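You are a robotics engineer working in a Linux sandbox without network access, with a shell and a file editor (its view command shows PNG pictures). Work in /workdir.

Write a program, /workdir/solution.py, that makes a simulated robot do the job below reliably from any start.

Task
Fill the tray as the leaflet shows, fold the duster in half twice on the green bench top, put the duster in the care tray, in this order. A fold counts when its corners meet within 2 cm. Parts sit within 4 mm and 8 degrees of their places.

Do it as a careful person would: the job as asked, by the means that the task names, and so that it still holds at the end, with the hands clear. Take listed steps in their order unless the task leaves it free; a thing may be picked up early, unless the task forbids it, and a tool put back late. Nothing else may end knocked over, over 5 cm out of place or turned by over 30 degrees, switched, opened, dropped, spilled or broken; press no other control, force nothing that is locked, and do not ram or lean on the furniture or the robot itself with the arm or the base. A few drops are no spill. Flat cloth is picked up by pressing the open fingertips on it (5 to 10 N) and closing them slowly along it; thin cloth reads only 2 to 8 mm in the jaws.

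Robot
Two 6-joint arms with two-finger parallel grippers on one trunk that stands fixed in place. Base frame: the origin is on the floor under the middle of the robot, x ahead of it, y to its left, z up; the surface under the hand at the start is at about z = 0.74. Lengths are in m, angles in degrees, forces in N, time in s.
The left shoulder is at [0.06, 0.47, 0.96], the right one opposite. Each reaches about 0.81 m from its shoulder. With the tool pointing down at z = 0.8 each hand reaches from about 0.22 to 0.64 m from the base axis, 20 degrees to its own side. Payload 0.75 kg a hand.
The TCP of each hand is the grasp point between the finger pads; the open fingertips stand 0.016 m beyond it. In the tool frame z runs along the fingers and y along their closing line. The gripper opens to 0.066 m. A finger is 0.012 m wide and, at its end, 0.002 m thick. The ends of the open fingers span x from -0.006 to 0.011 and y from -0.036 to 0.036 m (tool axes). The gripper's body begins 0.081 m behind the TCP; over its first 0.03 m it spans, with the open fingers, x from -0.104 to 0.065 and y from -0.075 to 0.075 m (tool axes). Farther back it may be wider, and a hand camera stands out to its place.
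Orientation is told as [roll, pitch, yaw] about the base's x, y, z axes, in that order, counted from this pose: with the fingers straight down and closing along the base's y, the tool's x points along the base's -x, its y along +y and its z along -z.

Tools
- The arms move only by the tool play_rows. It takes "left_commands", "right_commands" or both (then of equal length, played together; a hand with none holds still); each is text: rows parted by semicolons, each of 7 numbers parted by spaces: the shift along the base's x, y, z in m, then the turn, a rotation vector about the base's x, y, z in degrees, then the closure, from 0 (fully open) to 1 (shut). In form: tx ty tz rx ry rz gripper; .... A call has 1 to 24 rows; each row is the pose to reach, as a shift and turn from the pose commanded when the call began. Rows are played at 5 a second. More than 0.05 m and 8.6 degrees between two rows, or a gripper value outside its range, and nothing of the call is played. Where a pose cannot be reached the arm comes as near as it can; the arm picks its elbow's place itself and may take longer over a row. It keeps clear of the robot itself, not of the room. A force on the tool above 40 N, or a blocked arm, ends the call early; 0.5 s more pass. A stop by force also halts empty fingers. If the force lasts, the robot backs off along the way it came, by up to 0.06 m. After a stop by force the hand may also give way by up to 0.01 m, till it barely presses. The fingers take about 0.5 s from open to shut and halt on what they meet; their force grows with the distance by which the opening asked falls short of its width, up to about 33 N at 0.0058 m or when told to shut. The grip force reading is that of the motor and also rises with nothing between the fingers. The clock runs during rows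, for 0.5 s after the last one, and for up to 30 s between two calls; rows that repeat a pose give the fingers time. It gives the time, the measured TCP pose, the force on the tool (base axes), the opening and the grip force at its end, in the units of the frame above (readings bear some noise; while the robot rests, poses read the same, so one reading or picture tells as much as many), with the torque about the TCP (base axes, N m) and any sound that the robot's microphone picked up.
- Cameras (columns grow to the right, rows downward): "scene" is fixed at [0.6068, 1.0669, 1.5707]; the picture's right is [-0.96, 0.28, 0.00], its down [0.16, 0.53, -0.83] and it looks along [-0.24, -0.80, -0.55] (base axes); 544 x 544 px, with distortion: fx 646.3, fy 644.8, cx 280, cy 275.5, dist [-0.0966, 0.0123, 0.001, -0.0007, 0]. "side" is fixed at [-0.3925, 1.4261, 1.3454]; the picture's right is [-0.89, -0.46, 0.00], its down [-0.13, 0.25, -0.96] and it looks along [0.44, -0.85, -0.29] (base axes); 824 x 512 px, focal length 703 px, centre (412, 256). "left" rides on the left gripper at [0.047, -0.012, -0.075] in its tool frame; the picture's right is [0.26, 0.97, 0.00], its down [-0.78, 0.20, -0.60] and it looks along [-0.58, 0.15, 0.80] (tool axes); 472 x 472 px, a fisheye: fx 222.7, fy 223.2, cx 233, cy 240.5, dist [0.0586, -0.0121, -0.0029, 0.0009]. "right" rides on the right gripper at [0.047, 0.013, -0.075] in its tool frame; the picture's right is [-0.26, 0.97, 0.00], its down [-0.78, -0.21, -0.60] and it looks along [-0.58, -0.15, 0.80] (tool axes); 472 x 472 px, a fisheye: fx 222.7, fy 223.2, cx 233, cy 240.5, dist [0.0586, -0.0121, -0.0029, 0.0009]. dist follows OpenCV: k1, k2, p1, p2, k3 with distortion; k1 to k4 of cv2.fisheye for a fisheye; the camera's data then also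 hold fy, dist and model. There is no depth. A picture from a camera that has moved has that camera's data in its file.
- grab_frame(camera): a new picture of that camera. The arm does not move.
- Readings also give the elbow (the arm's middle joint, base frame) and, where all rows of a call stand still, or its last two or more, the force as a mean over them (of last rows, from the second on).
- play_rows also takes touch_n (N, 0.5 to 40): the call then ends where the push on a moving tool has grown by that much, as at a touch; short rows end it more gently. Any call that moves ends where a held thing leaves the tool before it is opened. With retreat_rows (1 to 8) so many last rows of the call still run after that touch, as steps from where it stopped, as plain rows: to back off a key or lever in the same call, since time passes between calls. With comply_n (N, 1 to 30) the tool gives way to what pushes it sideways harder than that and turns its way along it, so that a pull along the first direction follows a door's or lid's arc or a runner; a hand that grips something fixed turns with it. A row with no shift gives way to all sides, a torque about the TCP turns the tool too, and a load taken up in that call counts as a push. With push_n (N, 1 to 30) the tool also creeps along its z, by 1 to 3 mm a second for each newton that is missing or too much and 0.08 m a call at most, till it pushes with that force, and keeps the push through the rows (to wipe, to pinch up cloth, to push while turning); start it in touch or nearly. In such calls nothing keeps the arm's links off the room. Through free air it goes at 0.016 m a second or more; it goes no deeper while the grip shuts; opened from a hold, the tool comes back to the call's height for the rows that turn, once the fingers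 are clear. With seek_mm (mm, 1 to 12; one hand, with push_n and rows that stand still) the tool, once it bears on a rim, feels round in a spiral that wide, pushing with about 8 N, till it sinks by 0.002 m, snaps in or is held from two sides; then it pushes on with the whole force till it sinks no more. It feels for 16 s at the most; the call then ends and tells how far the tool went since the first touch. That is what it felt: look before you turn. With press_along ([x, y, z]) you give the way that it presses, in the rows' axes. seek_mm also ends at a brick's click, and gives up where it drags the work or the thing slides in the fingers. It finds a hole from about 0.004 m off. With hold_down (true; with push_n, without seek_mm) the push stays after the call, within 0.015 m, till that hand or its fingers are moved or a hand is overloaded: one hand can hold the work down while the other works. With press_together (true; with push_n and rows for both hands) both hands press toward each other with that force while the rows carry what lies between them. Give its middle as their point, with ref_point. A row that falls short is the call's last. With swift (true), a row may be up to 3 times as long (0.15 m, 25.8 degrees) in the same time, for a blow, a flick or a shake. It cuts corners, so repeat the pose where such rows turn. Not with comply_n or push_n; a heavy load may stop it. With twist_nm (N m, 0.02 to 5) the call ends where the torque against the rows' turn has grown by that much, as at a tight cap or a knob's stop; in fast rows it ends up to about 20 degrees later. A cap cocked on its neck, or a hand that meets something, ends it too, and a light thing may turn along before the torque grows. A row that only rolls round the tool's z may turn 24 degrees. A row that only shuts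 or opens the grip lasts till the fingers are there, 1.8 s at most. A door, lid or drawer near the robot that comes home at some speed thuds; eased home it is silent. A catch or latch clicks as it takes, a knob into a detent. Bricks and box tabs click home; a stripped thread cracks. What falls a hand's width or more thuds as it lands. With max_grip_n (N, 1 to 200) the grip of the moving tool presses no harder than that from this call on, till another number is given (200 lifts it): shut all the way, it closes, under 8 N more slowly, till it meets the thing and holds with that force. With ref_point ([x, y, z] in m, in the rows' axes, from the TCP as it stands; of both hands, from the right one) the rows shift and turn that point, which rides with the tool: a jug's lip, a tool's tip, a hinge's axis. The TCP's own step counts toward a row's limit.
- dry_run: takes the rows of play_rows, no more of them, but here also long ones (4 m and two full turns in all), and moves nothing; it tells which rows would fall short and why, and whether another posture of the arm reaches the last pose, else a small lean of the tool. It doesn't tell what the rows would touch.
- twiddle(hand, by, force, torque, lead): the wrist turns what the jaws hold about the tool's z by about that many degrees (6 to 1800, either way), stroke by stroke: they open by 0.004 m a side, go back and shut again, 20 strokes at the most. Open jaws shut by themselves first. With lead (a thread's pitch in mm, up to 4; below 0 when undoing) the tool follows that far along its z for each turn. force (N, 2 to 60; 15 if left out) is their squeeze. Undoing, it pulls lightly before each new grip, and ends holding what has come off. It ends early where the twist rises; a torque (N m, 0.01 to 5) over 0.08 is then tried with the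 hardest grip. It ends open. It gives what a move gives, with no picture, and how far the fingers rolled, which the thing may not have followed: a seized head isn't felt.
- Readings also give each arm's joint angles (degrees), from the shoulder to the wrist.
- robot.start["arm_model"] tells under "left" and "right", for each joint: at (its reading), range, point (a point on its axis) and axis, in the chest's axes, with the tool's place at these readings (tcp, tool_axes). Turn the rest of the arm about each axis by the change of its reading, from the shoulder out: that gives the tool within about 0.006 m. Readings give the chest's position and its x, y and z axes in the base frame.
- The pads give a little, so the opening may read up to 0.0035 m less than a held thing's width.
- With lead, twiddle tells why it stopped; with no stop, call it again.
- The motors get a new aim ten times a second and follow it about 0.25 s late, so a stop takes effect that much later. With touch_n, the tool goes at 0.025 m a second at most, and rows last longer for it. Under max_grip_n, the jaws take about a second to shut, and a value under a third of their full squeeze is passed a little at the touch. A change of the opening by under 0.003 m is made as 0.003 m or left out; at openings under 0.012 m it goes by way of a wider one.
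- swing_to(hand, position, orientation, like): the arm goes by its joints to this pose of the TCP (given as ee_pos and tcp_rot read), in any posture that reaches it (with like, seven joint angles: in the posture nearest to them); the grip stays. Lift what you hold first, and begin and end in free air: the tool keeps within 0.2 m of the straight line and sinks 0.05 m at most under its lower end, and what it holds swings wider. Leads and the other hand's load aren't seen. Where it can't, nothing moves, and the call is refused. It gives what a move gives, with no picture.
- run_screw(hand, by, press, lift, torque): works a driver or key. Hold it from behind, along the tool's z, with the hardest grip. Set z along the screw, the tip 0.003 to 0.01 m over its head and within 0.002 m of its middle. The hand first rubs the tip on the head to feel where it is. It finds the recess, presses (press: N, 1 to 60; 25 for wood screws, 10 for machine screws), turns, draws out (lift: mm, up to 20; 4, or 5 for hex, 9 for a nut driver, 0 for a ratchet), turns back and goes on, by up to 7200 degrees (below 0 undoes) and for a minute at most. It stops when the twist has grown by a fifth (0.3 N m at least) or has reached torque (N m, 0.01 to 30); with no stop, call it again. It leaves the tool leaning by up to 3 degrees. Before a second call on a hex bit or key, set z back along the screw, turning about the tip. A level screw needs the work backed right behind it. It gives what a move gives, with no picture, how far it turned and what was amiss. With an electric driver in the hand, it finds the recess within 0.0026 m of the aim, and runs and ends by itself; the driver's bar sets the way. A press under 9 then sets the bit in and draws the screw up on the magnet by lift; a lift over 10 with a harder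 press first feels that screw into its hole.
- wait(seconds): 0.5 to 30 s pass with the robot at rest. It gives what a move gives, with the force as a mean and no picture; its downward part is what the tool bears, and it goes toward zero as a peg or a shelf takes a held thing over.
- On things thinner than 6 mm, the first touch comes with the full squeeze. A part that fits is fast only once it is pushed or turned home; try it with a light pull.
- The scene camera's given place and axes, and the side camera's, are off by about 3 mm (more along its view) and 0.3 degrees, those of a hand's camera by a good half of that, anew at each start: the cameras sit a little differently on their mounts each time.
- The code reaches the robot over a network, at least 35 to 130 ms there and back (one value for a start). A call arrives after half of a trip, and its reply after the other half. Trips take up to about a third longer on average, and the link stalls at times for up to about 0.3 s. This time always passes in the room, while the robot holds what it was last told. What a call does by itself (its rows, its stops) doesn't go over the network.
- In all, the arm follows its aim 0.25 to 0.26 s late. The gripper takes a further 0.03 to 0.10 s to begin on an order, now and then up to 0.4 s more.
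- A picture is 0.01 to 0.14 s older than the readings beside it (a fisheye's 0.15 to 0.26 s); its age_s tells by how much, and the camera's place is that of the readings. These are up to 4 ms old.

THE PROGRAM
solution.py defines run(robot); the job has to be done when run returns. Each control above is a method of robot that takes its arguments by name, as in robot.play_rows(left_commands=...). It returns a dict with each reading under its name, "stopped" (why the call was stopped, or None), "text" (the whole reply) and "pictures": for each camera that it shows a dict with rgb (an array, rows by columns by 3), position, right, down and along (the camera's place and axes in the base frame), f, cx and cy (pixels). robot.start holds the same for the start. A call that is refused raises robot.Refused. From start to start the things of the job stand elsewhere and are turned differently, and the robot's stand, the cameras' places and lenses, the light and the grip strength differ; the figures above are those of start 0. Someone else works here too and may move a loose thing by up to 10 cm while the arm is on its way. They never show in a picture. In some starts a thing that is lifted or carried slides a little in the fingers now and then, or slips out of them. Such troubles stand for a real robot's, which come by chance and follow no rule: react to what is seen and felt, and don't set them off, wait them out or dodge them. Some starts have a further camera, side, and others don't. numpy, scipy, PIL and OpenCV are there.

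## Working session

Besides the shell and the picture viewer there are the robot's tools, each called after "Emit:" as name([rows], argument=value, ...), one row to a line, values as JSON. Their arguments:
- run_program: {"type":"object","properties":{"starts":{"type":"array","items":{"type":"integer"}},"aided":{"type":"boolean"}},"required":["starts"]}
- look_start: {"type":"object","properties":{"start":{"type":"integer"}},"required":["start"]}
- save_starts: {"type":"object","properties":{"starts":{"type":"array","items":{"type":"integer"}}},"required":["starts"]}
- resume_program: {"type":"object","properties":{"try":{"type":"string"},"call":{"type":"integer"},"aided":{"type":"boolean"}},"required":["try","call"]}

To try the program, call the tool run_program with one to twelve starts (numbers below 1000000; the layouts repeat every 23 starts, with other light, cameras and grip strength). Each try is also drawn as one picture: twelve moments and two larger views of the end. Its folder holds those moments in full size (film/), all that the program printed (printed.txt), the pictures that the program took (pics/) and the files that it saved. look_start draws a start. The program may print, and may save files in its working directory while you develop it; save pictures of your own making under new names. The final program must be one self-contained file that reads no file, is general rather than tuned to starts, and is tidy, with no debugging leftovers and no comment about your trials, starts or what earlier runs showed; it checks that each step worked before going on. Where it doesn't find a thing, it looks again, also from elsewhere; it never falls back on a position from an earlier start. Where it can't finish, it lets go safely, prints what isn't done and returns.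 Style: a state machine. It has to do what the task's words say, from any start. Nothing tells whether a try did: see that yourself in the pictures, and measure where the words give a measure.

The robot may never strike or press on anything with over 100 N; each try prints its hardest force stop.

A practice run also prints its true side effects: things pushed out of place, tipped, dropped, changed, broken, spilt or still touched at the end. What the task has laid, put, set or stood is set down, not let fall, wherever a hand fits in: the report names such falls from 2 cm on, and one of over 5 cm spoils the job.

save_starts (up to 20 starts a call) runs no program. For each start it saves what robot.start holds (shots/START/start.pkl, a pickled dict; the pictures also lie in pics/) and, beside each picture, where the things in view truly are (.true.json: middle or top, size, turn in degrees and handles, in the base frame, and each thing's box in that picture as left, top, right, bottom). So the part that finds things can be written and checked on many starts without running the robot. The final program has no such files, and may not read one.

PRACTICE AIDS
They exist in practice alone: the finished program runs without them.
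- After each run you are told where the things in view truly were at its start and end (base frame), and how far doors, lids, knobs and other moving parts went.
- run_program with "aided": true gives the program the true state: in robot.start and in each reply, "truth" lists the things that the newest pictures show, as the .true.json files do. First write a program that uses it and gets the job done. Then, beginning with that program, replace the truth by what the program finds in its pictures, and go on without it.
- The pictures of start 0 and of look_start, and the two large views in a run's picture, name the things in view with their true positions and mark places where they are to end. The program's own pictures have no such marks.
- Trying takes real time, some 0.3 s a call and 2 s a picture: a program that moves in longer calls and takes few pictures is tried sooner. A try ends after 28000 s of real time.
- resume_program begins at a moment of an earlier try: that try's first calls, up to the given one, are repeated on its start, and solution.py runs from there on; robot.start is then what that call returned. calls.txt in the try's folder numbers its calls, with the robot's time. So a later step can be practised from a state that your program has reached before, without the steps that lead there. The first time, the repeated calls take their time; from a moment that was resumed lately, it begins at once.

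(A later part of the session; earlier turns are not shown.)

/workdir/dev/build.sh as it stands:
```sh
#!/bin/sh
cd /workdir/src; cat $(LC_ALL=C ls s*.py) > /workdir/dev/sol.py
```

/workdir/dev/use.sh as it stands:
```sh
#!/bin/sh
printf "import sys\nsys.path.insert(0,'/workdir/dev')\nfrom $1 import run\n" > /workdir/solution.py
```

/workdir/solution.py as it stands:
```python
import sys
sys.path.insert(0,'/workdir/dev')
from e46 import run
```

```bash
cd /workdir; cat src/s9_main.py; cat src/s5_cloth.py
```

```text
# ---------------------------------------------------------------- the state machine

class Job:
    """Each state is a method of its name that does one step, checks it, and gives the next state."""

    SETBACKS = 12                 # the most that may happen without any headway

    def __init__(self, robot):
        self.body = Body(robot)
        self.site = Site(self.body)
        self.filling, self.folding = Filling(self.body, self.site), Folding(self.body, self.site)
        self.handlers = {state: getattr(worker, state.name.lower()) for state in State for worker in (self.filling, self.folding)
                         if hasattr(worker, state.name.lower())}

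    def run(self):
        state, setbacks = State.SURVEY, 0
        while state is not State.DONE and setbacks < self.SETBACKS and self.body.clock < PATIENCE:
            try:
                last, state = state, self.handlers[state]()
                setbacks *= last not in (State.CHECK, State.HANG, State.FOLD)
            except (Setback, ValueError, LookupError, cv2.error) as setback:
                print(f"{state.name.lower()}: {str(setback)[:100]}")
                setbacks += 1
                state = State.REGROUP if hasattr(self.filling, state.name.lower()) else State.RECOVER
        self.finish(state is State.DONE)

    def finish(self, done):
        """Lets go of what is held, takes the hands clear, and tells how far the job got."""
        body, site, folding = self.body, self.site, self.folding
        steps = [] if done else [self.filling.leave] if site.steps else [folding.recover]
        for step in steps + [lambda arm=arm: body.park(arm) for arm in body.arms]:
            try:
                step()
            except Setback as setback:
                print(f"finish: {str(setback)[:100]}")
        undone = [f"the {TRAY.POCKETS[step][0].name} is not in its pocket" for step in site.steps]
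        undone += ["the duster is not folded twice"] * (folding.folds < 2) + ["the duster is not in the tray"] * (not site.stowed)
        undone += ["the duster's corners do not meet"] * int(folding.folds == 2 and folding.gape > 0.02)
        print("Done." if done and not undone else "Not done: " + ("; ".join(undone) or "the last checks did not pass") + ".")


def run(robot):
    Job(robot).run()


class Folding:
    """Spreads the duster, folds it and puts it into the tray.

    Limp cloth is laid flat by drawing it up over the bench's front edge; spreading and both folds make use of that."""

    # The fingertips' ways for laying the hanging duster down: x from the front edge, and height.
    # They differ by whether it was nearly flat, and by whether it is to lie beyond the hands.
    LAYS = {(False, False): [(-0.03, 0.33), (-0.03, 0.215), (0.08, 0.195), (0.2, 0.09), (0.27, 0.03), (0.305, 0.008)],
            (False, True): [(0.34, 0.32), (0.345, 0.29), (0.3, 0.25), (0.22, 0.175), (0.14, 0.085), (0.09, 0.03), (0.065, 0.008)],
            (True, False): [(-0.03, 0.33), (-0.03, 0.17), (0.07, 0.16), (0.18, 0.08), (0.245, 0.025), (0.275, 0.008)],
            (True, True): [(0.34, 0.32), (0.345, 0.265), (0.24, 0.195), (0.16, 0.12), (0.09, 0.04), (0.06, 0.008)]}
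    FOLDS = [((0.014, 0.014), (15, 15), 0.008), ((0.022, 0.016), (24, 37), 0.003)]   # each hand's inset and lean; the fingers' pace
    STOWING = [(-0.2, 0.05), (-0.14, 0.068), (-0.09, 0.065), (-0.03, 0.05), (0.02, 0.03), (0.045, 0.015), (0.06, 0.008)]   # way past the berth, and height

    def __init__(self, body, site):
        self.body, self.site, self.hands = body, site, Handling(body)
        self.left, self.right = body.arms
        self.outline = self.spot = None
        self.edges = []           # sightings of the bench's front edge
        self.plan = None          # what the next state is to work on
        self.held = []            # where the hands let go of the duster after the last hang
        self.smoothed = self.hangs = self.reviews = 0
        self.flats = 0            # how often it has lain nearly square since the last fold; small flaws then pass
        self.folds = 0
        self.facing = 0.0         # the heading of the last crease's side
        self.gape = 0.0           # how far apart the corners seem to be after the second fold
        self.random = np.random.default_rng(0)

    @property
    def front(self):
        """The x of the bench's front edge."""
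        return float(np.median(self.edges))

    @property
    def place(self):
        """The middle of the spot where the duster is spread."""
        tray = apply(self.site.tray.frame, np.array([[1, 1, 0], [-1, 1, 0]]) * np.r_[TRAY.HALF, 0])
        return at((self.front + 0.03 + SIDE / 2, max(0.0, tray[:, 1].max() + SIDE / 2 + 0.05)))

    @property
    def berth(self):
        """The middle of the duster's place in the tray."""
        return apply(self.site.tray.frame, [(TRAY.INSERT_FROM + TRAY.WALL - TRAY.HALF[0]) / 2, 0, 0])

    @property
    def tolerance(self):
        """The most by which the corners may seem to be apart. Flaws hide inside the stack, so it is strict while there is time to fold again."""
        return np.interp(PATIENCE - self.body.clock, [500, 600, 1500, 2500], [0.04, 0.02, 0.019, 0.015])

    @property
    def nearly_flat(self):
        return self.outline.area > 0.6 * SIDE ** 2

    def both(self):
        return zip(self.body.arms, (1, -1))

    @staticmethod
    def leaning(arm, pos, yaw, least=0):
        """The fingertips at pos, leaning away from the shoulder as far as the reach asks."""
        poses = [over(pos, yaw, lean, arm.azimuth(pos)) for lean in range(least, 81, 2)]
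        return next((hand for hand in poses if arm.stretch(hand) < arm.LONGEST - 0.005), poses[-1])

    @staticmethod
    def level(arm, pos, closing, least=0):
        """A pose with both fingertips on the bench at pos and the closing line near a heading; None if out of reach."""
        azimuth = arm.azimuth(pos)
        side = wrap(closing - 90 - azimuth, 180)
        for share in (1, 0.8, 0.6, 0.4, 0.2, 0):
            for lean in range(least, int(25 + 20 * (1 - share * abs(side) / 90)), 2):
                hand = over(pos, azimuth + share * side, lean)
                x, y, _ = apply(hand, [0, 0, -0.2])
                if arm.reaches(hand) and arm.reaches(shifted(hand, UP * 0.06)) and (x > 0.19 or abs(y) > 0.3):
                    return hand
        return None

    def find_front(self):
        """Has both hands look down on the bench's front edge."""
        for x, yaw in ((0.3, 10), (0.35, 40), (0.27, -20), (0.4, 0)):
            self.body.go({arm: [raised(arm.pose, 0.15), (tool(at((x, 0.17 * side), 0.2), -yaw * side), FULL_OPEN)] for arm, side in self.both()}, rest=2)
            self.edges += [x for arm in self.body.arms for x in [self.body.picture(arm).find_bench_edge()] if x is not None]
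            if len(self.edges) > 1:
                return
        raise Setback("the bench's edge was not found")

    def look(self):
        """Looks the duster over from above with both hands, till its whole outline is known."""
        body, pictures, spot = self.body, [], self.spot
        if spot is None:
            seen = self.site.CELLS[self.site.yellow]
            spot = np.median(seen, axis=0) if len(seen) else (0.45, 0.1)
        for attempt, yaw in enumerate((80, 50, 85, 20, 80)):
            middle = at((np.clip(spot[0], 0.32, 0.52), np.clip(spot[1], -0.3, 0.3)), 0.26)
            body.go({arm: [raised(arm.pose, 0.12), (self.leaning(arm, middle + [0, 0.12 * side, 0], -yaw * side, 16), FULL_OPEN)]
                     for arm, side in self.both()}, rest=2)
            pictures += [body.picture(arm) for arm in body.arms]
            self.outline = outline = Outline(pictures)
            if not outline.found:
                spot = (0.42, 0.25 * (-1) ** attempt)
            elif len(outline.unseen):
                spot = (outline.middle + outline.unseen.mean(axis=0)) / 2
            else:
                break
        if not outline.found:
            raise Setback("the duster was not found on the bench")
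        self.spot = outline.middle
        return outline

    def spread(self):
        """Looks how the duster lies and chooses the next step to get it flat."""
        if not self.edges:
            self.find_front()
        self.folds = 0
        outline = self.look()
        askew = wrap(heading(outline.corners[1] - outline.corners[0]), 90)
        if outline.area > 0.9 * SIDE ** 2 and outline.stray < 0.02 and abs(askew) < 25 and dist(outline.middle, self.place) < 0.07:
            flaws = [0.281 - outline.sides.min(), outline.stray - 0.012, np.ptp(outline.diagonals) - 0.006, 0.402 - outline.diagonals.min()]
            self.flats += 1
            if max(flaws) < min(self.flats - 1, 7) * 0.001:
                return State.FOLD
            if outline.sides.min() > (0.255, 0.274, 0.278, 1)[self.smoothed]:
                return State.SMOOTH
        self.smoothed, self.hangs = 0, self.hangs + 1
        tips = [tip for tip in outline.tips() if tip.pos[0] > self.front - 0.005]
        return (self.hangs < 7 and self.choose_pair(tips)) or self.choose_tip(tips)

    def choose_pair(self, tips):
        """Plans to hang the duster by the two tips that are most likely neighbouring corners, and not by the same two again."""
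        chance = {tip: (tip.odds + 0.08) * self.random.uniform(0.7, 1) for tip in tips}
        again = {tip: any(dist(tip.pos, spot) < 0.08 for spot in self.held) for tip in tips}
        flat, across = self.nearly_flat, 0.5 if self.outline.area < 0.4 * SIDE ** 2 else 0
        pairs = [(chance[a] * chance[b] * np.interp(dist(a.pos, b.pos) / SIDE, [0.45, 0.85, 1.05, 1.15], [0, 1, 1, across])
                  * (0.03 if again[a] and again[b] else 1), a, b) for a in tips for b in tips if 20 < heading(a.pos - b.pos) < 160]
        for worth, a, b in sorted(pairs, key=lambda pair: -pair[0]):
            for lean in (0, 12, 24) if worth > (0.002 if flat else 0.015) else ():
                pinches = {self.left: self.corner_pinch(self.left, a, b, lean), self.right: self.corner_pinch(self.right, b, a, lean)}
                if all(pinches.values()) and not clash(*(hand for hand, _ in pinches.values())):
                    whole = self.outline.bow(a, b) < 0.015 and 0.9 < dist(a.pos, b.pos) / SIDE < 1.05
                    beyond = np.cross(self.outline.middle - b.pos, unit(a.pos - b.pos))[2] > 0.04
                    self.plan = pinches, SIDE - 0.02 if flat else SIDE - 0.075 if whole else 0.32, beyond
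                    return State.HANG
        return None

    def corner_pinch(self, arm, tip, other, lean):
        """The pose for a pinch at a tip, and the turn that leaves it untwisted on the way to the other; None if out of reach.

        A crumpled duster opens best if held right at its edge. On a nearly flat one the ridge is to run toward
        the other hand: it then hangs without a hem, and flaps fall open."""
        half = np.sign(wrap(tip.inward - heading(other.pos - tip.pos))) * min(tip.angles[1] / 2, 45)
        edge, flank = tip.inward - half, tip.inward + half
        closing, across = (flank, edge) if self.nearly_flat else (edge, flank)
        spot = tip.pos + (0.029 * along(closing) + 0.0115 * along(across) if abs(half) > 32 else 0.028 * along(tip.inward))
        hand = self.level(arm, spot, closing if abs(half) > 32 else tip.inward, lean)
        return None if hand is None or spot[0] < self.front + 0.012 else (hand, wrap(-90 * np.sign(arm.shoulder[1]) - edge))

    def choose_tip(self, tips):
        """Plans to drag the duster by one tip."""
        singles = [((tip.odds + 0.05) * self.random.uniform(0.6, 1) * (tilt(hand) - 80), arm, hand) for arm in self.body.arms for tip in tips
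                   for hand in [self.level(arm, tip.pos + 0.026 * along(tip.inward), tip.inward)] if hand is not None]
        if not singles:
            raise Setback("the duster is out of reach")
        self.plan = max(singles, key=lambda single: single[0])[1:]
        return State.DRAG

    def take(self, hands, opening, push=Handling.PUSH):
        for arm in self.body.arms:
            if arm not in hands:
                self.body.park(arm)
        self.body.go({arm: [raised(arm.pose, 0.12), (shifted(hand, UP * 0.09), opening)] for arm, hand in hands.items()})
        self.hands.pinch(hands, opening, push)

    def draw_out(self, arm):
        """Lets the duster hang from one hand and lays it along the bench."""
        self.spot, self.held, self.hangs, side = self.place, [], 0, np.sign(arm.shoulder[1])
        course = [(-0.13, 0.42), (-0.13, 0.42), (-0.13, 0.38), (-0.06, 0.23), (0.05, 0.09), (0.16 + 0.04 * side, 0.02)]
        spots = [at(self.spot + [-0.03, side * y, 0], height) for y, height in course]
        first = fingertips(arm) + UP * np.clip(BENCH_Z + 0.3 - arm.pos[2], 0, 0.2)
        self.body.move({arm: [self.leaning(arm, first, heading(arm.pose[:3, 1]) - 90)]
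                        + [self.leaning(arm, spot, arm.azimuth(spot)) for spot in spots]}, step=0.03, rest=1)
        self.hands.release([arm])

    def drag(self):
        arm, hand = self.plan
        self.take({arm: hand}, 0.04, 9)
        self.draw_out(arm)
        return State.SPREAD

    def hang(self):
        """Lets the duster hang from both hands, stretches it, and lays it down on the side of the hands where it lay."""
        (pinches, most, beyond), arms = self.plan, self.body.arms
        self.held = [pinches[arm][0][:3, 3] for arm in arms]
        self.take({arm: pinches[arm][0] for arm in arms}, 0.042, 10 if self.nearly_flat else 8)
        self.spot = self.place
        across = fingertips(self.left) - fingertips(self.right)
        start, span, turned = fingertips(self.right) + across / 2, dist(across[:2], 0), wrap(90 - heading(across))
        first = {arm: arm.azimuth(arm.pos) + wrap(heading(arm.pose[:3, 1]) - 90 - arm.azimuth(arm.pos)) for arm in arms}
        last = {arm: side * np.clip(side * (first[arm] + pinches[arm][1]), -92, 15) for arm, side in self.both()}

        def paths(course):
            for lean in (0, 12, 24, 36):
                ways = {arm: [self.leaning(arm, middle + side * span / 2 * along(90 - turned * (1 - share)), first[arm] + share * (last[arm] - first[arm]), lean)
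                              for middle, share in course] for arm, side in self.both()}
                if not any(map(clash, *ways.values())):
                    break
            return ways

        span = min(span, most)
        top = at((self.front + (0.2 if beyond else 0.08), self.spot[1]), 0.33)
        self.hands.carry(paths([(start + UP * 0.12, 0)] + [(at(start, 0.26) * (1 - s) + top * s, s) for s in (0.25, 0.5, 0.75, 1)]), step=0.03)
        span = self.hands.stretch(most, 15 if self.nearly_flat and self.hangs > 4 else 7)
        self.spot = self.spot + [0, max(0, span - 0.26) / 2, 0]
        lay = paths([(at((self.front + x, self.spot[1]), height), 1) for x, height in self.LAYS[self.nearly_flat, beyond]])
        flat = {arm: self.level(arm, apply(lay[arm][-1], FINGERTIPS[:3, 3]), last[arm] + 90) for arm in arms}
        flat = {arm: lay[arm][-1] if hand is None or dist(offset(hand, lay[arm][-1])[3:], 0) > 45 else hand for arm, hand in flat.items()}
        self.hands.carry(lay if clash(*flat.values()) else {arm: lay[arm][:-1] + [flat[arm]] for arm in arms}, step=0.025)
        self.held = [fingertips(arm) for arm in arms]
        self.hands.level(arms, 6)
        outward = {arm: np.array([-1 if beyond else 1, side, 0]) for arm, side in self.both()}
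        closing = {arm: unit(arm.pose[:3, 1] * [1, 1, 0]) for arm in arms}
        self.hands.stroke(arms, 0.05, 6, {arm: 0.022 * closing[arm] * np.sign(closing[arm] @ outward[arm]) for arm in arms})
        self.hands.lift(arms, 0.06)
        return State.SPREAD

    def smooth(self):
        """Draws out a short side or the shorter diagonal, since only a true square folds with its corners together."""
        outline, self.smoothed = self.outline, self.smoothed + 1
        ends = outline.points[outline.diagonals.argmin()::2]
        lack = min(max(0.413, outline.diagonals.mean() + 0.002), outline.diagonals.max() + 0.004 * (np.ptp(outline.diagonals) < 0.006)) - outline.diagonals.min()
        if 0.29 - outline.sides.min() > max(lack, 0.008):
            ends, lack = np.roll(outline.points, -outline.sides.argmin(), axis=0)[:2], 0.29 - outline.sides.min()
        spots = [end + 0.03 * unit(outline.middle - end) for end in ends]
        spots = min(spots, spots[::-1], key=lambda pair: max(dist(arm.shoulder, spot) for arm, spot in zip(self.body.arms, pair)))
        options = [{arm: self.leaning(arm, spot, arm.azimuth(spot), lean) for arm, spot in zip(self.body.arms, spots)} for lean in (10, 25, 40)]
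        self.hands.draw_apart(next((hands for hands in options if not clash(*hands.values())), options[-1]), min(lack, 0.03))
        return State.SPREAD

    def slide(self):
        """Turns the folded duster and takes it to its place."""
        middle = self.outline.middle
        arm = self.left if middle[1] > -0.03 else self.right
        self.body.park(self.body.other(arm))
        self.spot, self.facing = self.place + [0.01 if self.folds == 1 else -0.04, 0, 0], self.facing + self.plan
        self.hands.slide(arm, middle, self.spot, self.plan)
        return State.REVIEW

    def abreast(self, span, leans, course):
        """Paths for the hands side by side, facing each other. The course gives x from the front edge, height and most pitch."""
        def hand(arm, side, lean, x, height, most):
            spot = at((self.front + x, self.place[1] + side * span / 2), height)
            poses = [pose(spot, turn([0, pitch, 0])) @ over(np.zeros(3), -90 * side, lean) for pitch in range(most, -1, -5)]
            return next((frame for frame in poses if arm.bends_to(frame)), poses[-1])

        return {arm: [hand(arm, side, lean, *point) for point in course] for (arm, side), lean in zip(self.both(), leans)}

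    def fold(self):
        """Lifts the duster by its middle line, so that the halves hang together, and lays both the same way."""
        body, hands, arms = self.body, self.hands, self.body.arms
        insets, leans, pace = self.FOLDS[self.folds]
        sides = {arm: self.outline.side(90 * side) for arm, side in self.both()}
        body.go({arm: [over((a + b) / 2 + UP * 0.13, heading(b - a) + 90, lean - 5)] for (arm, (a, b)), lean in zip(sides.items(), leans)}, rest=2)
        close = {arm: Outline([body.picture(arm)]) for arm in arms}
        frames = [close[arm].measure(*sides[arm]) if close[arm].found else None for arm in arms]
        if any(frame is None for frame in frames):
            raise Setback("the duster no longer lies as it did")
        if self.folds:
            frames[1] = frames[0] @ pose([0, apply(inverse(frames[0]), frames[1][:3, 3])[1], 0], turn(UP * 180))
        hands.pinch({arm: over(apply(frame, [0, inset, 0]), heading(frame[:3, 1]), lean)
                     for arm, frame, inset, lean in zip(arms, frames, insets, leans)}, FULL_OPEN, pace=pace, neat=True)
        span = dist(fingertips(self.left), fingertips(self.right))
        hands.carry({arm: [shifted(arm.pose, UP * 0.12)] for arm in arms})
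        hands.carry(self.abreast(span, leans, [(0.08, 0.16, 0)]), step=0.025)
        span = hands.stretch(span if self.folds else SIDE - sum(insets) + 0.004)
        course = [(-0.03, 0.16, 10), (-0.03, 0.075, 15), (0.03, 0.07, 25), (0.09, 0.05, 35), (0.145, 0.02, 35), (0.17, 0.008, 35), (0.18, 0.003, 35)]
        hands.carry(self.abreast(span, leans, course), step=0.018)
        hands.release(arms, 0.022, np.array([1.3, 0, 0]))
        self.folds, self.facing, self.spot = self.folds + 1, 0.0, at((self.front + 0.13, self.place[1]))
        self.held = []
        self.smoothed = self.hangs = self.reviews = self.flats = 0
        return State.REVIEW

    def peel(self):
        """Takes the top layer of a badly folded duster by its open corner and shakes the folds out."""
        start, end = self.outline.side(self.facing + 180)
        corner = start if self.folds == 2 else max(start, end, key=lambda point: point[1])
        inward = heading(self.outline.middle - corner)
        self.folds, hand = 0, self.level(self.left, corner + 0.03 * along(inward), inward)
        if hand is not None:
            self.take({self.left: hand}, 0.036, 9)
            self.draw_out(self.left)
        return State.SPREAD

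    def review(self):
        """Looks whether the last fold is good, and what comes next."""
        outline, self.reviews = self.look(), self.reviews + 1
        misfit = outline.misfit(SIDE / self.folds, SIDE / 2)
        if misfit > 0.06:
            return State.SPREAD
        if self.reviews > 5 or (self.folds == 1 and misfit > (0.0165 if self.reviews == 1 else 0.022)):
            return State.PEEL
        start, end = outline.side(self.facing)
        self.facing = heading(end - start) - 90
        if self.folds == 2:
            self.gape = outline.gape(self.facing)
            if self.gape > self.tolerance + 0.003 * (self.reviews > 1):
                return State.PEEL
        wanted, leeway = (-90, 18) if self.folds == 1 else (heading(self.berth - outline.middle), 10)
        self.plan = np.clip(wrap(wanted - self.facing), -105, 105)
        if abs(self.plan) > leeway or dist(outline.middle, self.place) > 0.08:
            return State.SLIDE
        return State.FOLD if self.folds == 1 else State.STOW

    def stow(self):
        """Takes the folded duster by the middle of its last crease, which ties all layers, and draws it into the tray.

        It goes low and straight: lifted or drawn askew, the layers would slide on each other."""
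        body, site, arm = self.body, self.site, self.right
        body.park(self.left)
        site.view_tray()
        start, end = self.outline.side(self.facing)
        yaw = heading(end - start)
        body.travel(arm, over((start + end) / 2 + UP * 0.14, yaw, 10))
        close = Outline([body.picture(arm)])
        crease = close.measure(start, end) if close.found else None
        if crease is None:
            raise Setback("the duster no longer lies as it did")
        self.take({arm: over(apply(crease, [0, 0.02, 0]), yaw, 15)}, 0.05)
        way = unit(self.berth - self.outline.middle)
        course = [over(self.berth + way * past + UP * height, heading(way) + 90, 15) for past, height in self.STOWING]
        site.stowed, self.facing = True, heading(way)
        self.hands.carry({arm: [over(fingertips(arm) + way * 0.02, yaw, 15)] + course}, step=0.018)
        self.hands.release([arm], 0.024)
        return State.CONFIRM

    def confirm(self):
        """Looks whether the duster lies in the tray, still folded."""
        site = self.site
        self.body.park(self.left)
        self.outline = outline = Outline([site.view_tray(-0.06, yaw) for yaw in (20, -15)], TRAY.FLOOR)
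        if not outline.found or site.from_tray(outline.ring).min() > 0:
            site.stowed = False
            return State.REVIEW if self.folds else State.SPREAD
        x, y = ((outline.ring - site.tray.pos[:2]) @ site.tray.frame[:2, :2]).T
        inside = x.max() < TRAY.INSERT_FROM + 0.03 and x.min() > -TRAY.HALF[0] - 0.005 and np.abs(y).max() < TRAY.HALF[1] + 0.005
        folded = self.folds == 2 and outline.misfit(SIDE / 2, SIDE / 2) < 0.035 and outline.gape(self.facing) < self.tolerance + 0.008
        return State.INSPECT if inside and folded else State.UNPACK

    def unpack(self):
        """Takes a duster that came to lie badly out of the tray again."""
        arm, site, cells = self.right, self.site, self.outline.GRID[self.outline.mask > 0]
        wanted = apply(site.tray.frame, [-0.06, 0.02, 0])
        spot = cells[np.linalg.norm(cells - wanted, axis=1).argmin()]
        spot = at(spot + 0.02 * unit(self.outline.middle - spot), TRAY.FLOOR)
        self.folds = 0
        self.take({arm: self.leaning(arm, spot, arm.azimuth(spot))}, 0.04)
        self.draw_out(arm)
        site.stowed = False
        return State.SPREAD

    def recover(self):
        """After a setback: lays down what the hands have lifted, clears them, and starts from a new look."""
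        body = self.body
        holding = [arm for arm in body.arms if self.hands.holds(arm) and arm.aim_width == 0]
        if any(fingertips(arm)[2] > BENCH_Z + 0.05 or fingertips(arm)[0] < self.front + 0.02 for arm in holding):
            ahead = max(0.0, self.front + 0.1 - min(fingertips(arm)[0] for arm in body.arms))
            body.move({arm: [raised(arm.pose, 0.16), shifted(raised(arm.pose, 0.16), [ahead, 0, 0])] for arm in body.arms}, step=0.03)
            body.grip({body.other(holding[0]): FULL_OPEN}, rest=2)
            body.park(body.other(holding[0]))
            self.folds = 0
            self.draw_out(holding[0])
        elif holding:
            body.shift({arm: [UP * (BENCH_Z + 0.012 - fingertips(arm)[2])] * 2 for arm in holding})
        body.grip({arm: FULL_OPEN for arm in body.arms}, rest=2)
        body.move({arm: [raised(arm.pose, 0.15)] for arm in body.arms}, step=0.025)
        for arm in body.arms:
            body.unwind(arm)
        return State.CONFIRM if self.site.stowed else State.REVIEW if self.folds else State.SPREAD
```

```bash
cd /workdir; echo 820 > dev/patience; sh dev/build.sh; sh dev/use.sh e47; cat solution.py
```

```text
import sys
sys.path.insert(0,'/workdir/dev')
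from e47 import run
```

Emit:
run_program(starts=[124,125,126,127,128,129,130,131,132,133,134,135], aided=true)

```text
start 124: the program ran to its end; ended at 696 s after 337 calls; force stops 0; side effects: none; picture: runs/096_start124/film.png
truly, at the start (base frame, m): wax tin middle [0.381, 0.256, 0.755], turned 148.0 degrees; oil bottle middle [0.391, 0.086, 0.782], turned 21.0 degrees; cork sanding block middle [0.298, 0.06, 0.757], turned 57.0 degrees; filler stick middle [0.42, -0.165, 0.766], turned -79.0 degrees; filler stick middle [0.332, 0.17, 0.766], turned 156.0 degrees; duster middle [0.497, -0.047, 0.757], its own corners [[0.455, 0.065, 0.741], [0.479, -0.041, 0.741], [0.611, -0.125, 0.741], [0.416, -0.08, 0.741]], 27% lying open; green bench top top [0.608, -0.25, 0.74], turned -90.0 degrees; care tray top [0.391, -0.575, 0.744], turned -90.0 degrees
truly, at the end (base frame, m): wax tin middle [0.489, 0.744, 0.755], turned -178.0 degrees; oil bottle middle [0.296, 0.745, 0.782], turned 70.0 degrees; cork sanding block middle [0.431, 0.745, 0.757], turned 121.0 degrees; filler stick middle [0.399, -0.744, 0.766], turned -120.0 degrees; filler stick middle [0.346, 0.746, 0.766], turned -156.0 degrees; duster middle [0.381, -0.582, 0.749], its own corners [[0.456, -0.504, 0.745], [0.419, -0.494, 0.751], [0.435, -0.509, 0.748], [0.426, -0.503, 0.745]], 26% lying open; green bench top top [0.608, -0.25, 0.74], turned -90.0 degrees; care tray top [0.391, -0.575, 0.744], turned -90.0 degrees; care tray middle [0.428, -0.575, 0.755], turned -90.0 degrees; leaflet middle [0.725, -0.482, 0.873], turned -99.0 degrees

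start 125: the program ran to its end; ended at 791 s after 434 calls; force stops 0; side effects: none; picture: runs/096_start125/film.png
truly, at the start (base frame, m): wax tin middle [0.371, 0.091, 0.755], turned -61.0 degrees; oil bottle middle [0.335, 0.246, 0.782], turned -76.0 degrees; cork sanding block middle [0.303, -0.046, 0.757], turned 8.0 degrees; filler stick middle [0.286, 0.073, 0.766], turned -95.0 degrees; filler stick middle [0.372, -0.122, 0.766], turned 59.0 degrees; duster middle [0.511, 0.062, 0.759], its own corners [[0.486, 0.175, 0.741], [0.495, 0.079, 0.741], [0.598, -0.04, 0.741], [0.467, 0.081, 0.766]], 19% lying open; green bench top top [0.608, -0.25, 0.74], turned -90.0 degrees; care tray top [0.391, -0.575, 0.744], turned -90.0 degrees; care tray middle [0.428, -0.575, 0.755], turned -90.0 degrees
truly, at the end (base frame, m): wax tin middle [0.495, 0.749, 0.755], turned -11.0 degrees; oil bottle middle [0.362, 0.771, 0.757], turned 140.0 degrees; cork sanding block middle [0.44, -0.739, 0.757], turned -54.0 degrees; filler stick middle [0.29, 0.749, 0.766], turned -3.0 degrees; filler stick middle [0.347, -0.747, 0.766], turned 13.0 degrees; duster middle [0.391, -0.583, 0.749], its own corners [[0.395, -0.486, 0.752], [0.4, -0.479, 0.747], [0.369, -0.492, 0.748], [0.344, -0.5, 0.746]], 27% lying open; green bench top top [0.608, -0.25, 0.74], turned -90.0 degrees; care tray top [0.391, -0.575, 0.744], turned -90.0 degrees; care tray middle [0.428, -0.575, 0.755], turned -90.0 degrees

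start 126: the program ran to its end; ended at 708 s after 359 calls; force stops 0; side effects: none; picture: runs/096_start126/film.png
truly, at the start (base frame, m): wax tin middle [0.286, 0.379, 0.755], turned 20.0 degrees; oil bottle middle [0.381, 0.167, 0.782], turned -2.0 degrees; cork sanding block middle [0.287, 0.26, 0.757], turned 61.0 degrees; filler stick middle [0.498, 0.384, 0.766], turned 94.0 degrees; filler stick middle [0.243, 0.165, 0.766], turned -51.0 degrees; duster middle [0.533, 0.21, 0.759], its own corners [[0.492, 0.324, 0.741], [0.494, 0.215, 0.746], [0.65, 0.129, 0.741], [0.474, 0.22, 0.76]], 20% lying open; green bench top top [0.608, -0.05, 0.74], turned -90.0 degrees; care tray top [0.391, -0.375, 0.744], turned -90.0 degrees
truly, at the end (base frame, m): wax tin middle [0.493, 0.748, 0.755], turned 41.0 degrees; oil bottle middle [0.296, 0.747, 0.782], turned 42.0 degrees; cork sanding block middle [0.439, 0.744, 0.757], turned 104.0 degrees; filler stick middle [0.399, 0.75, 0.766], turned 105.0 degrees; filler stick middle [0.346, 0.747, 0.766], turned 8.0 degrees; duster middle [0.38, 0.057, 0.753], its own corners [[0.291, 0.018, 0.744], [0.33, 0.039, 0.748], [0.335, 0.205, 0.75], [0.466, -0.002, 0.741]], 30% lying open; green bench top top [0.608, -0.05, 0.74], turned -90.0 degrees; care tray top [0.391, -0.375, 0.744], turned -90.0 degrees; care tray middle [0.428, -0.375, 0.755], turned -90.0 degrees

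start 127: the program ran to its end; ended at 736 s after 417 calls; force stops 2, the hardest at 40 N; side effects: care stick2 on the floor; picture: runs/096_start127/film.png
truly, at the start (base frame, m): wax tin middle [0.403, 0.401, 0.755], turned 11.0 degrees; oil bottle middle [0.42, 0.073, 0.782], turned 129.0 degrees; cork sanding block middle [0.39, 0.155, 0.757], turned -96.0 degrees; filler stick middle [0.329, -0.009, 0.766], turned -48.0 degrees; filler stick middle [0.29, 0.257, 0.766], turned -122.0 degrees; duster middle [0.545, 0.223, 0.759], its own corners [[0.529, 0.343, 0.741], [0.517, 0.245, 0.741], [0.643, 0.135, 0.741], [0.479, 0.232, 0.769]], 22% lying open; green bench top top [0.608, -0.05, 0.74], turned -90.0 degrees; care tray top [0.391, -0.375, 0.744], turned -90.0 degrees; care tray middle [0.428, -0.375, 0.755], turned -90.0 degrees; leaflet middle [0.751, -0.102, 0.873], turned -93.0 degrees
truly, at the end (base frame, m): wax tin middle [0.501, 0.734, 0.755], turned 21.0 degrees; oil bottle middle [0.314, 0.738, 0.782], turned 177.0 degrees; cork sanding block middle [0.451, 0.738, 0.757], turned -48.0 degrees; filler stick middle [0.388, 0.219, 0.748], turned 75.0 degrees; filler stick middle [0.095, 0.419, 0.008], turned 61.0 degrees; duster middle [0.408, -0.016, 0.743], its own corners [[0.504, 0.092, 0.742], [0.291, 0.152, 0.741], [0.246, -0.134, 0.741], [0.523, -0.149, 0.766]], 88% lying open; green bench top top [0.608, -0.05, 0.74], turned -90.0 degrees; care tray top [0.391, -0.375, 0.744], turned -90.0 degrees; leaflet middle [0.751, -0.102, 0.873], turned -93.0 degrees; care tray middle [0.428, -0.375, 0.755], turned -90.0 degrees

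start 128: the program ran to its end; ended at 711 s after 432 calls; force stops 0; side effects: none; picture: runs/096_start128/film.png
truly, at the start (base frame, m): wax tin middle [0.318, 0.249, 0.755], turned -8.0 degrees; oil bottle middle [0.447, 0.267, 0.782], turned -110.0 degrees; cork sanding block middle [0.393, 0.355, 0.757], turned -79.0 degrees; filler stick middle [0.312, 0.167, 0.766], turned -40.0 degrees; filler stick middle [0.337, 0.315, 0.766], turned 32.0 degrees; duster middle [0.56, 0.233, 0.756], its own corners [[0.552, 0.359, 0.742], [0.55, 0.266, 0.741], [0.66, 0.135, 0.741], [0.498, 0.244, 0.741]], 27% lying open; green bench top top [0.608, -0.05, 0.74], turned -90.0 degrees; care tray top [0.391, -0.375, 0.744], turned -90.0 degrees; care tray middle [0.428, -0.375, 0.755], turned -90.0 degrees
truly, at the end (base frame, m): wax tin middle [0.535, -0.301, 0.759], turned -74.0 degrees; oil bottle middle [0.535, -0.361, 0.786], turned 165.0 degrees; cork sanding block middle [0.536, -0.418, 0.761], turned 177.0 degrees; filler stick middle [0.556, -0.466, 0.77], turned -116.0 degrees; filler stick middle [0.518, -0.466, 0.77], turned -61.0 degrees; duster middle [0.429, 0.018, 0.747], its own corners [[0.284, 0.024, 0.743], [0.476, -0.145, 0.742], [0.314, 0.02, 0.741], [0.507, 0.193, 0.747]], 47% lying open; green bench top top [0.608, -0.05, 0.74], turned -90.0 degrees; care tray top [0.39, -0.375, 0.744], turned -90.0 degrees; leaflet middle [0.776, -0.134, 0.873], turned -87.0 degrees; care tray middle [0.427, -0.375, 0.755], turned -90.0 degrees

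start 129: the program ran to its end; ended at 739 s after 380 calls; force stops 0; side effects: care block on the floor; care stick2 on the floor; picture: runs/096_start129/film.png
truly, at the start (base frame, m): wax tin middle [0.331, 0.308, 0.755], turned -148.0 degrees; oil bottle middle [0.457, 0.38, 0.782], turned 13.0 degrees; cork sanding block middle [0.278, 0.077, 0.757], turned -145.0 degrees; filler stick middle [0.317, 0.181, 0.766], turned -156.0 degrees; filler stick middle [0.424, 0.265, 0.766], turned 46.0 degrees; duster middle [0.537, 0.177, 0.759], its own corners [[0.496, 0.287, 0.741], [0.536, 0.191, 0.741], [0.633, 0.1, 0.741], [0.482, 0.167, 0.767]], 20% lying open; green bench top top [0.608, -0.05, 0.74], turned -90.0 degrees; care tray top [0.391, -0.375, 0.744], turned -90.0 degrees
truly, at the end (base frame, m): wax tin middle [0.267, 0.74, 0.755], turned -175.0 degrees; oil bottle middle [0.358, 0.763, 0.757], turned 122.0 degrees; cork sanding block middle [-0.444, 0.864, 0.022], turned -91.0 degrees; filler stick middle [0.429, 0.734, 0.748], turned -101.0 degrees; filler stick middle [0.443, 0.3, 0.008], turned 177.0 degrees; duster middle [0.393, 0.014, 0.744], its own corners [[0.51, 0.171, 0.741], [0.54, -0.105, 0.746], [0.257, -0.117, 0.742], [0.315, 0.136, 0.741]], 80% lying open; green bench top top [0.608, -0.05, 0.74], turned -90.0 degrees; care tray top [0.391, -0.375, 0.744], turned -90.0 degrees; care tray middle [0.428, -0.375, 0.755], turned -90.0 degrees

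start 130: the program ran to its end; ended at 718 s after 398 calls; force stops 0; side effects: none; picture: runs/096_start130/film.png
truly, at the start (base frame, m): wax tin middle [0.382, 0.268, 0.755], turned 147.0 degrees; oil bottle middle [0.506, 0.446, 0.782], turned -72.0 degrees; cork sanding block middle [0.289, 0.251, 0.757], turned -41.0 degrees; filler stick middle [0.4, -0.027, 0.766], turned -76.0 degrees; filler stick middle [0.305, 0.392, 0.766], turned -127.0 degrees; duster middle [0.49, 0.192, 0.756], its own corners [[0.481, 0.313, 0.741], [0.519, 0.204, 0.741], [0.578, 0.071, 0.741], [0.415, 0.213, 0.741]], 29% lying open; green bench top top [0.608, -0.05, 0.74], turned -90.0 degrees; care tray top [0.391, -0.375, 0.744], turned -90.0 degrees; care tray middle [0.428, -0.375, 0.755], turned -90.0 degrees
truly, at the end (base frame, m): wax tin middle [0.499, 0.744, 0.755], turned 179.0 degrees; oil bottle middle [0.295, 0.743, 0.782], turned -69.0 degrees; cork sanding block middle [0.445, 0.741, 0.757], turned 3.0 degrees; filler stick middle [0.403, 0.746, 0.766], turned -20.0 degrees; filler stick middle [0.347, 0.746, 0.766], turned -110.0 degrees; duster middle [0.48, -0.038, 0.747], its own corners [[0.489, -0.074, 0.741], [0.554, 0.141, 0.75], [0.302, 0.004, 0.745], [0.502, -0.205, 0.741]], 66% lying open; green bench top top [0.608, -0.05, 0.74], turned -90.0 degrees; care tray top [0.391, -0.375, 0.744], turned -90.0 degrees; leaflet middle [0.771, -0.192, 0.873], turned -108.0 degrees; care tray middle [0.428, -0.375, 0.755], turned -90.0 degrees
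truly, parts that move: sample box lid flap turns from 90 (shut) to 0 (open) degrees: 0 at the start, 0 to 0 on the way, 0 at the end; sample box lid turns from 90 (shut) to 0 (open) degrees: 0 at the start, 0 to 0 on the way, 0 at the end; sample box left lid wing turns from 90 (shut) to 0 (open) degrees: 0 at the start, 0 to 0 on the way, 0 at the end

start 131: the program ran to its end; ended at 707 s after 367 calls; force stops 1, the hardest at 40 N; side effects: care wax on the floor; care oil on the floor; care block on the floor; care stick1 on the floor; picture: runs/096_start131/film.png
truly, at the start (base frame, m): wax tin middle [0.475, 0.374, 0.755], turned 98.0 degrees; oil bottle middle [0.3, 0.422, 0.782], turned 46.0 degrees; cork sanding block middle [0.464, 0.051, 0.757], turned 84.0 degrees; filler stick middle [0.329, 0.297, 0.766], turned -160.0 degrees; filler stick middle [0.374, 0.333, 0.766], turned -61.0 degrees; duster middle [0.634, 0.284, 0.757], its own corners [[0.609, 0.411, 0.741], [0.626, 0.295, 0.741], [0.717, 0.174, 0.741], [0.575, 0.279, 0.741]], 22% lying open; green bench top top [0.658, 0.0, 0.74], turned -90.0 degrees; care tray top [0.441, -0.325, 0.744], turned -90.0 degrees; care tray middle [0.478, -0.325, 0.755], turned -90.0 degrees
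truly, at the end (base frame, m): wax tin middle [0.494, 0.662, 0.015], turned 126.0 degrees; oil bottle middle [0.293, 0.604, 0.017], turned 0.0 degrees; cork sanding block middle [0.426, 1.008, 0.017], turned 88.0 degrees; filler stick middle [0.388, 0.702, 0.008], turned 180.0 degrees; filler stick middle [0.648, 0.065, 0.748], turned -54.0 degrees; duster middle [0.574, -0.038, 0.748], its own corners [[0.48, -0.044, 0.747], [0.578, -0.206, 0.745], [0.523, -0.084, 0.741], [0.604, 0.161, 0.741]], 40% lying open; green bench top top [0.658, 0.0, 0.74], turned -90.0 degrees; care tray top [0.441, -0.325, 0.744], turned -90.0 degrees; care tray middle [0.478, -0.325, 0.755], turned -90.0 degrees; leaflet middle [0.796, -0.228, 0.873], turned -94.0 degrees

start 132: the program ran to its end; ended at 709 s after 434 calls; force stops 0; side effects: none; picture: runs/096_start132/film.png
truly, at the start (base frame, m): wax tin middle [0.3, 0.263, 0.755], turned 52.0 degrees; oil bottle middle [0.4, 0.188, 0.782], turned 27.0 degrees; cork sanding block middle [0.419, 0.267, 0.757], turned 144.0 degrees; filler stick middle [0.294, 0.341, 0.766], turned 10.0 degrees; filler stick middle [0.335, 0.133, 0.766], turned 85.0 degrees; duster middle [0.565, 0.243, 0.756], its own corners [[0.507, 0.359, 0.745], [0.53, 0.246, 0.743], [0.667, 0.183, 0.741], [0.595, 0.274, 0.741]], 26% lying open; green bench top top [0.608, -0.05, 0.74], turned -90.0 degrees; care tray top [0.391, -0.375, 0.744], turned -90.0 degrees
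truly, at the end (base frame, m): wax tin middle [0.536, -0.304, 0.759], turned -47.0 degrees; oil bottle middle [0.537, -0.364, 0.786], turned -16.0 degrees; cork sanding block middle [0.535, -0.42, 0.761], turned 78.0 degrees; filler stick middle [0.516, -0.468, 0.77], turned -78.0 degrees; filler stick middle [0.554, -0.468, 0.77], turned 11.0 degrees; duster middle [0.393, 0.005, 0.742], its own corners [[0.537, 0.15, 0.741], [0.248, 0.152, 0.742], [0.246, -0.141, 0.741], [0.537, -0.144, 0.741]], 98% lying open; green bench top top [0.608, -0.05, 0.74], turned -90.0 degrees; care tray top [0.39, -0.378, 0.744], turned -90.0 degrees; leaflet middle [0.709, -0.261, 0.873], turned -90.0 degrees; care tray middle [0.427, -0.378, 0.755], turned -90.0 degrees

start 133: the program ran to its end; ended at 695 s after 396 calls; force stops 0; side effects: care wax on the floor; care oil on the floor; care block on the floor; care stick1 on the floor; care stick2 on the floor; picture: runs/096_start133/film.png
truly, at the start (base frame, m): wax tin middle [0.368, 0.408, 0.755], turned -96.0 degrees; oil bottle middle [0.346, 0.13, 0.782], turned -23.0 degrees; cork sanding block middle [0.338, 0.247, 0.757], turned 40.0 degrees; filler stick middle [0.299, 0.314, 0.766], turned 37.0 degrees; filler stick middle [0.279, 0.468, 0.766], turned 74.0 degrees; duster middle [0.536, 0.296, 0.758], its own corners [[0.494, 0.418, 0.744], [0.522, 0.317, 0.741], [0.634, 0.192, 0.741], [0.489, 0.293, 0.784]], 20% lying open; green bench top top [0.608, 0.05, 0.74], turned -90.0 degrees; care tray top [0.391, -0.275, 0.744], turned -90.0 degrees; care tray middle [0.428, -0.275, 0.755], turned -90.0 degrees
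truly, at the end (base frame, m): wax tin middle [0.492, 0.735, 0.015], turned -84.0 degrees; oil bottle middle [0.298, 0.749, 0.042], turned 27.0 degrees; cork sanding block middle [0.403, 0.681, 0.017], turned -148.0 degrees; filler stick middle [0.4, 0.744, 0.026], turned 71.0 degrees; filler stick middle [0.348, 0.746, 0.026], turned 78.0 degrees; duster middle [0.394, -0.271, 0.749], its own corners [[0.357, -0.195, 0.753], [0.413, -0.167, 0.763], [0.374, -0.172, 0.749], [0.363, -0.193, 0.755]], 28% lying open; green bench top top [0.608, 0.05, 0.74], turned -90.0 degrees; care tray top [0.391, -0.276, 0.744], turned -90.0 degrees; care tray middle [0.428, -0.276, 0.755], turned -90.0 degrees; leaflet middle [0.747, -0.167, 0.873], turned -104.0 degrees

start 134: the program ran to its end; ended at 714 s after 396 calls; force stops 0; side effects: none; picture: runs/096_start134/film.png
truly, at the start (base frame, m): wax tin middle [0.377, 0.281, 0.755], turned 140.0 degrees; oil bottle middle [0.313, 0.176, 0.782], turned -106.0 degrees; cork sanding block middle [0.297, 0.377, 0.757], turned -158.0 degrees; filler stick middle [0.29, 0.126, 0.766], turned 88.0 degrees; filler stick middle [0.381, 0.103, 0.766], turned -50.0 degrees; duster middle [0.551, 0.261, 0.76], its own corners [[0.532, 0.376, 0.741], [0.542, 0.276, 0.74], [0.655, 0.18, 0.741], [0.523, 0.307, 0.782]], 19% lying open; green bench top top [0.608, -0.05, 0.74], turned -90.0 degrees; care tray top [0.391, -0.375, 0.744], turned -90.0 degrees; care tray middle [0.428, -0.375, 0.755], turned -90.0 degrees
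truly, at the end (base frame, m): wax tin middle [0.494, 0.742, 0.755], turned 172.0 degrees; oil bottle middle [0.301, 0.744, 0.782], turned -59.0 degrees; cork sanding block middle [0.444, 0.748, 0.757], turned -137.0 degrees; filler stick middle [0.401, 0.743, 0.766], turned 145.0 degrees; filler stick middle [0.349, 0.744, 0.766], turned -11.0 degrees; duster middle [0.392, -0.396, 0.75], its own corners [[0.451, -0.324, 0.745], [0.456, -0.323, 0.749], [0.455, -0.315, 0.746], [0.447, -0.323, 0.745]], 25% lying open; green bench top top [0.608, -0.05, 0.74], turned -90.0 degrees; care tray top [0.391, -0.375, 0.744], turned -90.0 degrees; care tray middle [0.428, -0.375, 0.755], turned -90.0 degrees

start 135: the program ran to its end; ended at 727 s after 389 calls; force stops 0; side effects: care wax on the floor; care oil on the floor; care block on the floor; care stick1 on the floor; care stick2 on the floor; picture: runs/096_start135/film.png
truly, at the start (base frame, m): wax tin middle [0.431, 0.476, 0.755], turned 38.0 degrees; oil bottle middle [0.43, 0.224, 0.782], turned 34.0 degrees; cork sanding block middle [0.569, 0.419, 0.757], turned -74.0 degrees; filler stick middle [0.41, 0.37, 0.766], turned -9.0 degrees; filler stick middle [0.309, 0.377, 0.766], turned -102.0 degrees; duster middle [0.589, 0.255, 0.759], its own corners [[0.56, 0.367, 0.741], [0.597, 0.27, 0.741], [0.678, 0.169, 0.741], [0.547, 0.278, 0.778]], 20% lying open; green bench top top [0.658, 0.0, 0.74], turned -90.0 degrees; care tray top [0.441, -0.325, 0.744], turned -90.0 degrees
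truly, at the end (base frame, m): wax tin middle [0.49, 0.836, 0.015], turned -37.0 degrees; oil bottle middle [0.302, 0.627, 0.017], turned -1.0 degrees; cork sanding block middle [0.454, -0.584, 0.017], turned 71.0 degrees; filler stick middle [0.415, 0.811, 0.008], turned -18.0 degrees; filler stick middle [0.346, 0.671, 0.008], turned 0.0 degrees; duster middle [0.446, -0.013, 0.743], its own corners [[0.295, -0.148, 0.747], [0.323, 0.138, 0.741], [0.555, 0.122, 0.765], [0.511, -0.144, 0.751]], 84% lying open; green bench top top [0.658, 0.0, 0.74], turned -90.0 degrees; care tray top [0.441, -0.325, 0.744], turned -90.0 degrees; care tray middle [0.478, -0.325, 0.755], turned -90.0 degrees; leaflet middle [0.804, -0.178, 0.873], turned -104.0 degrees
```

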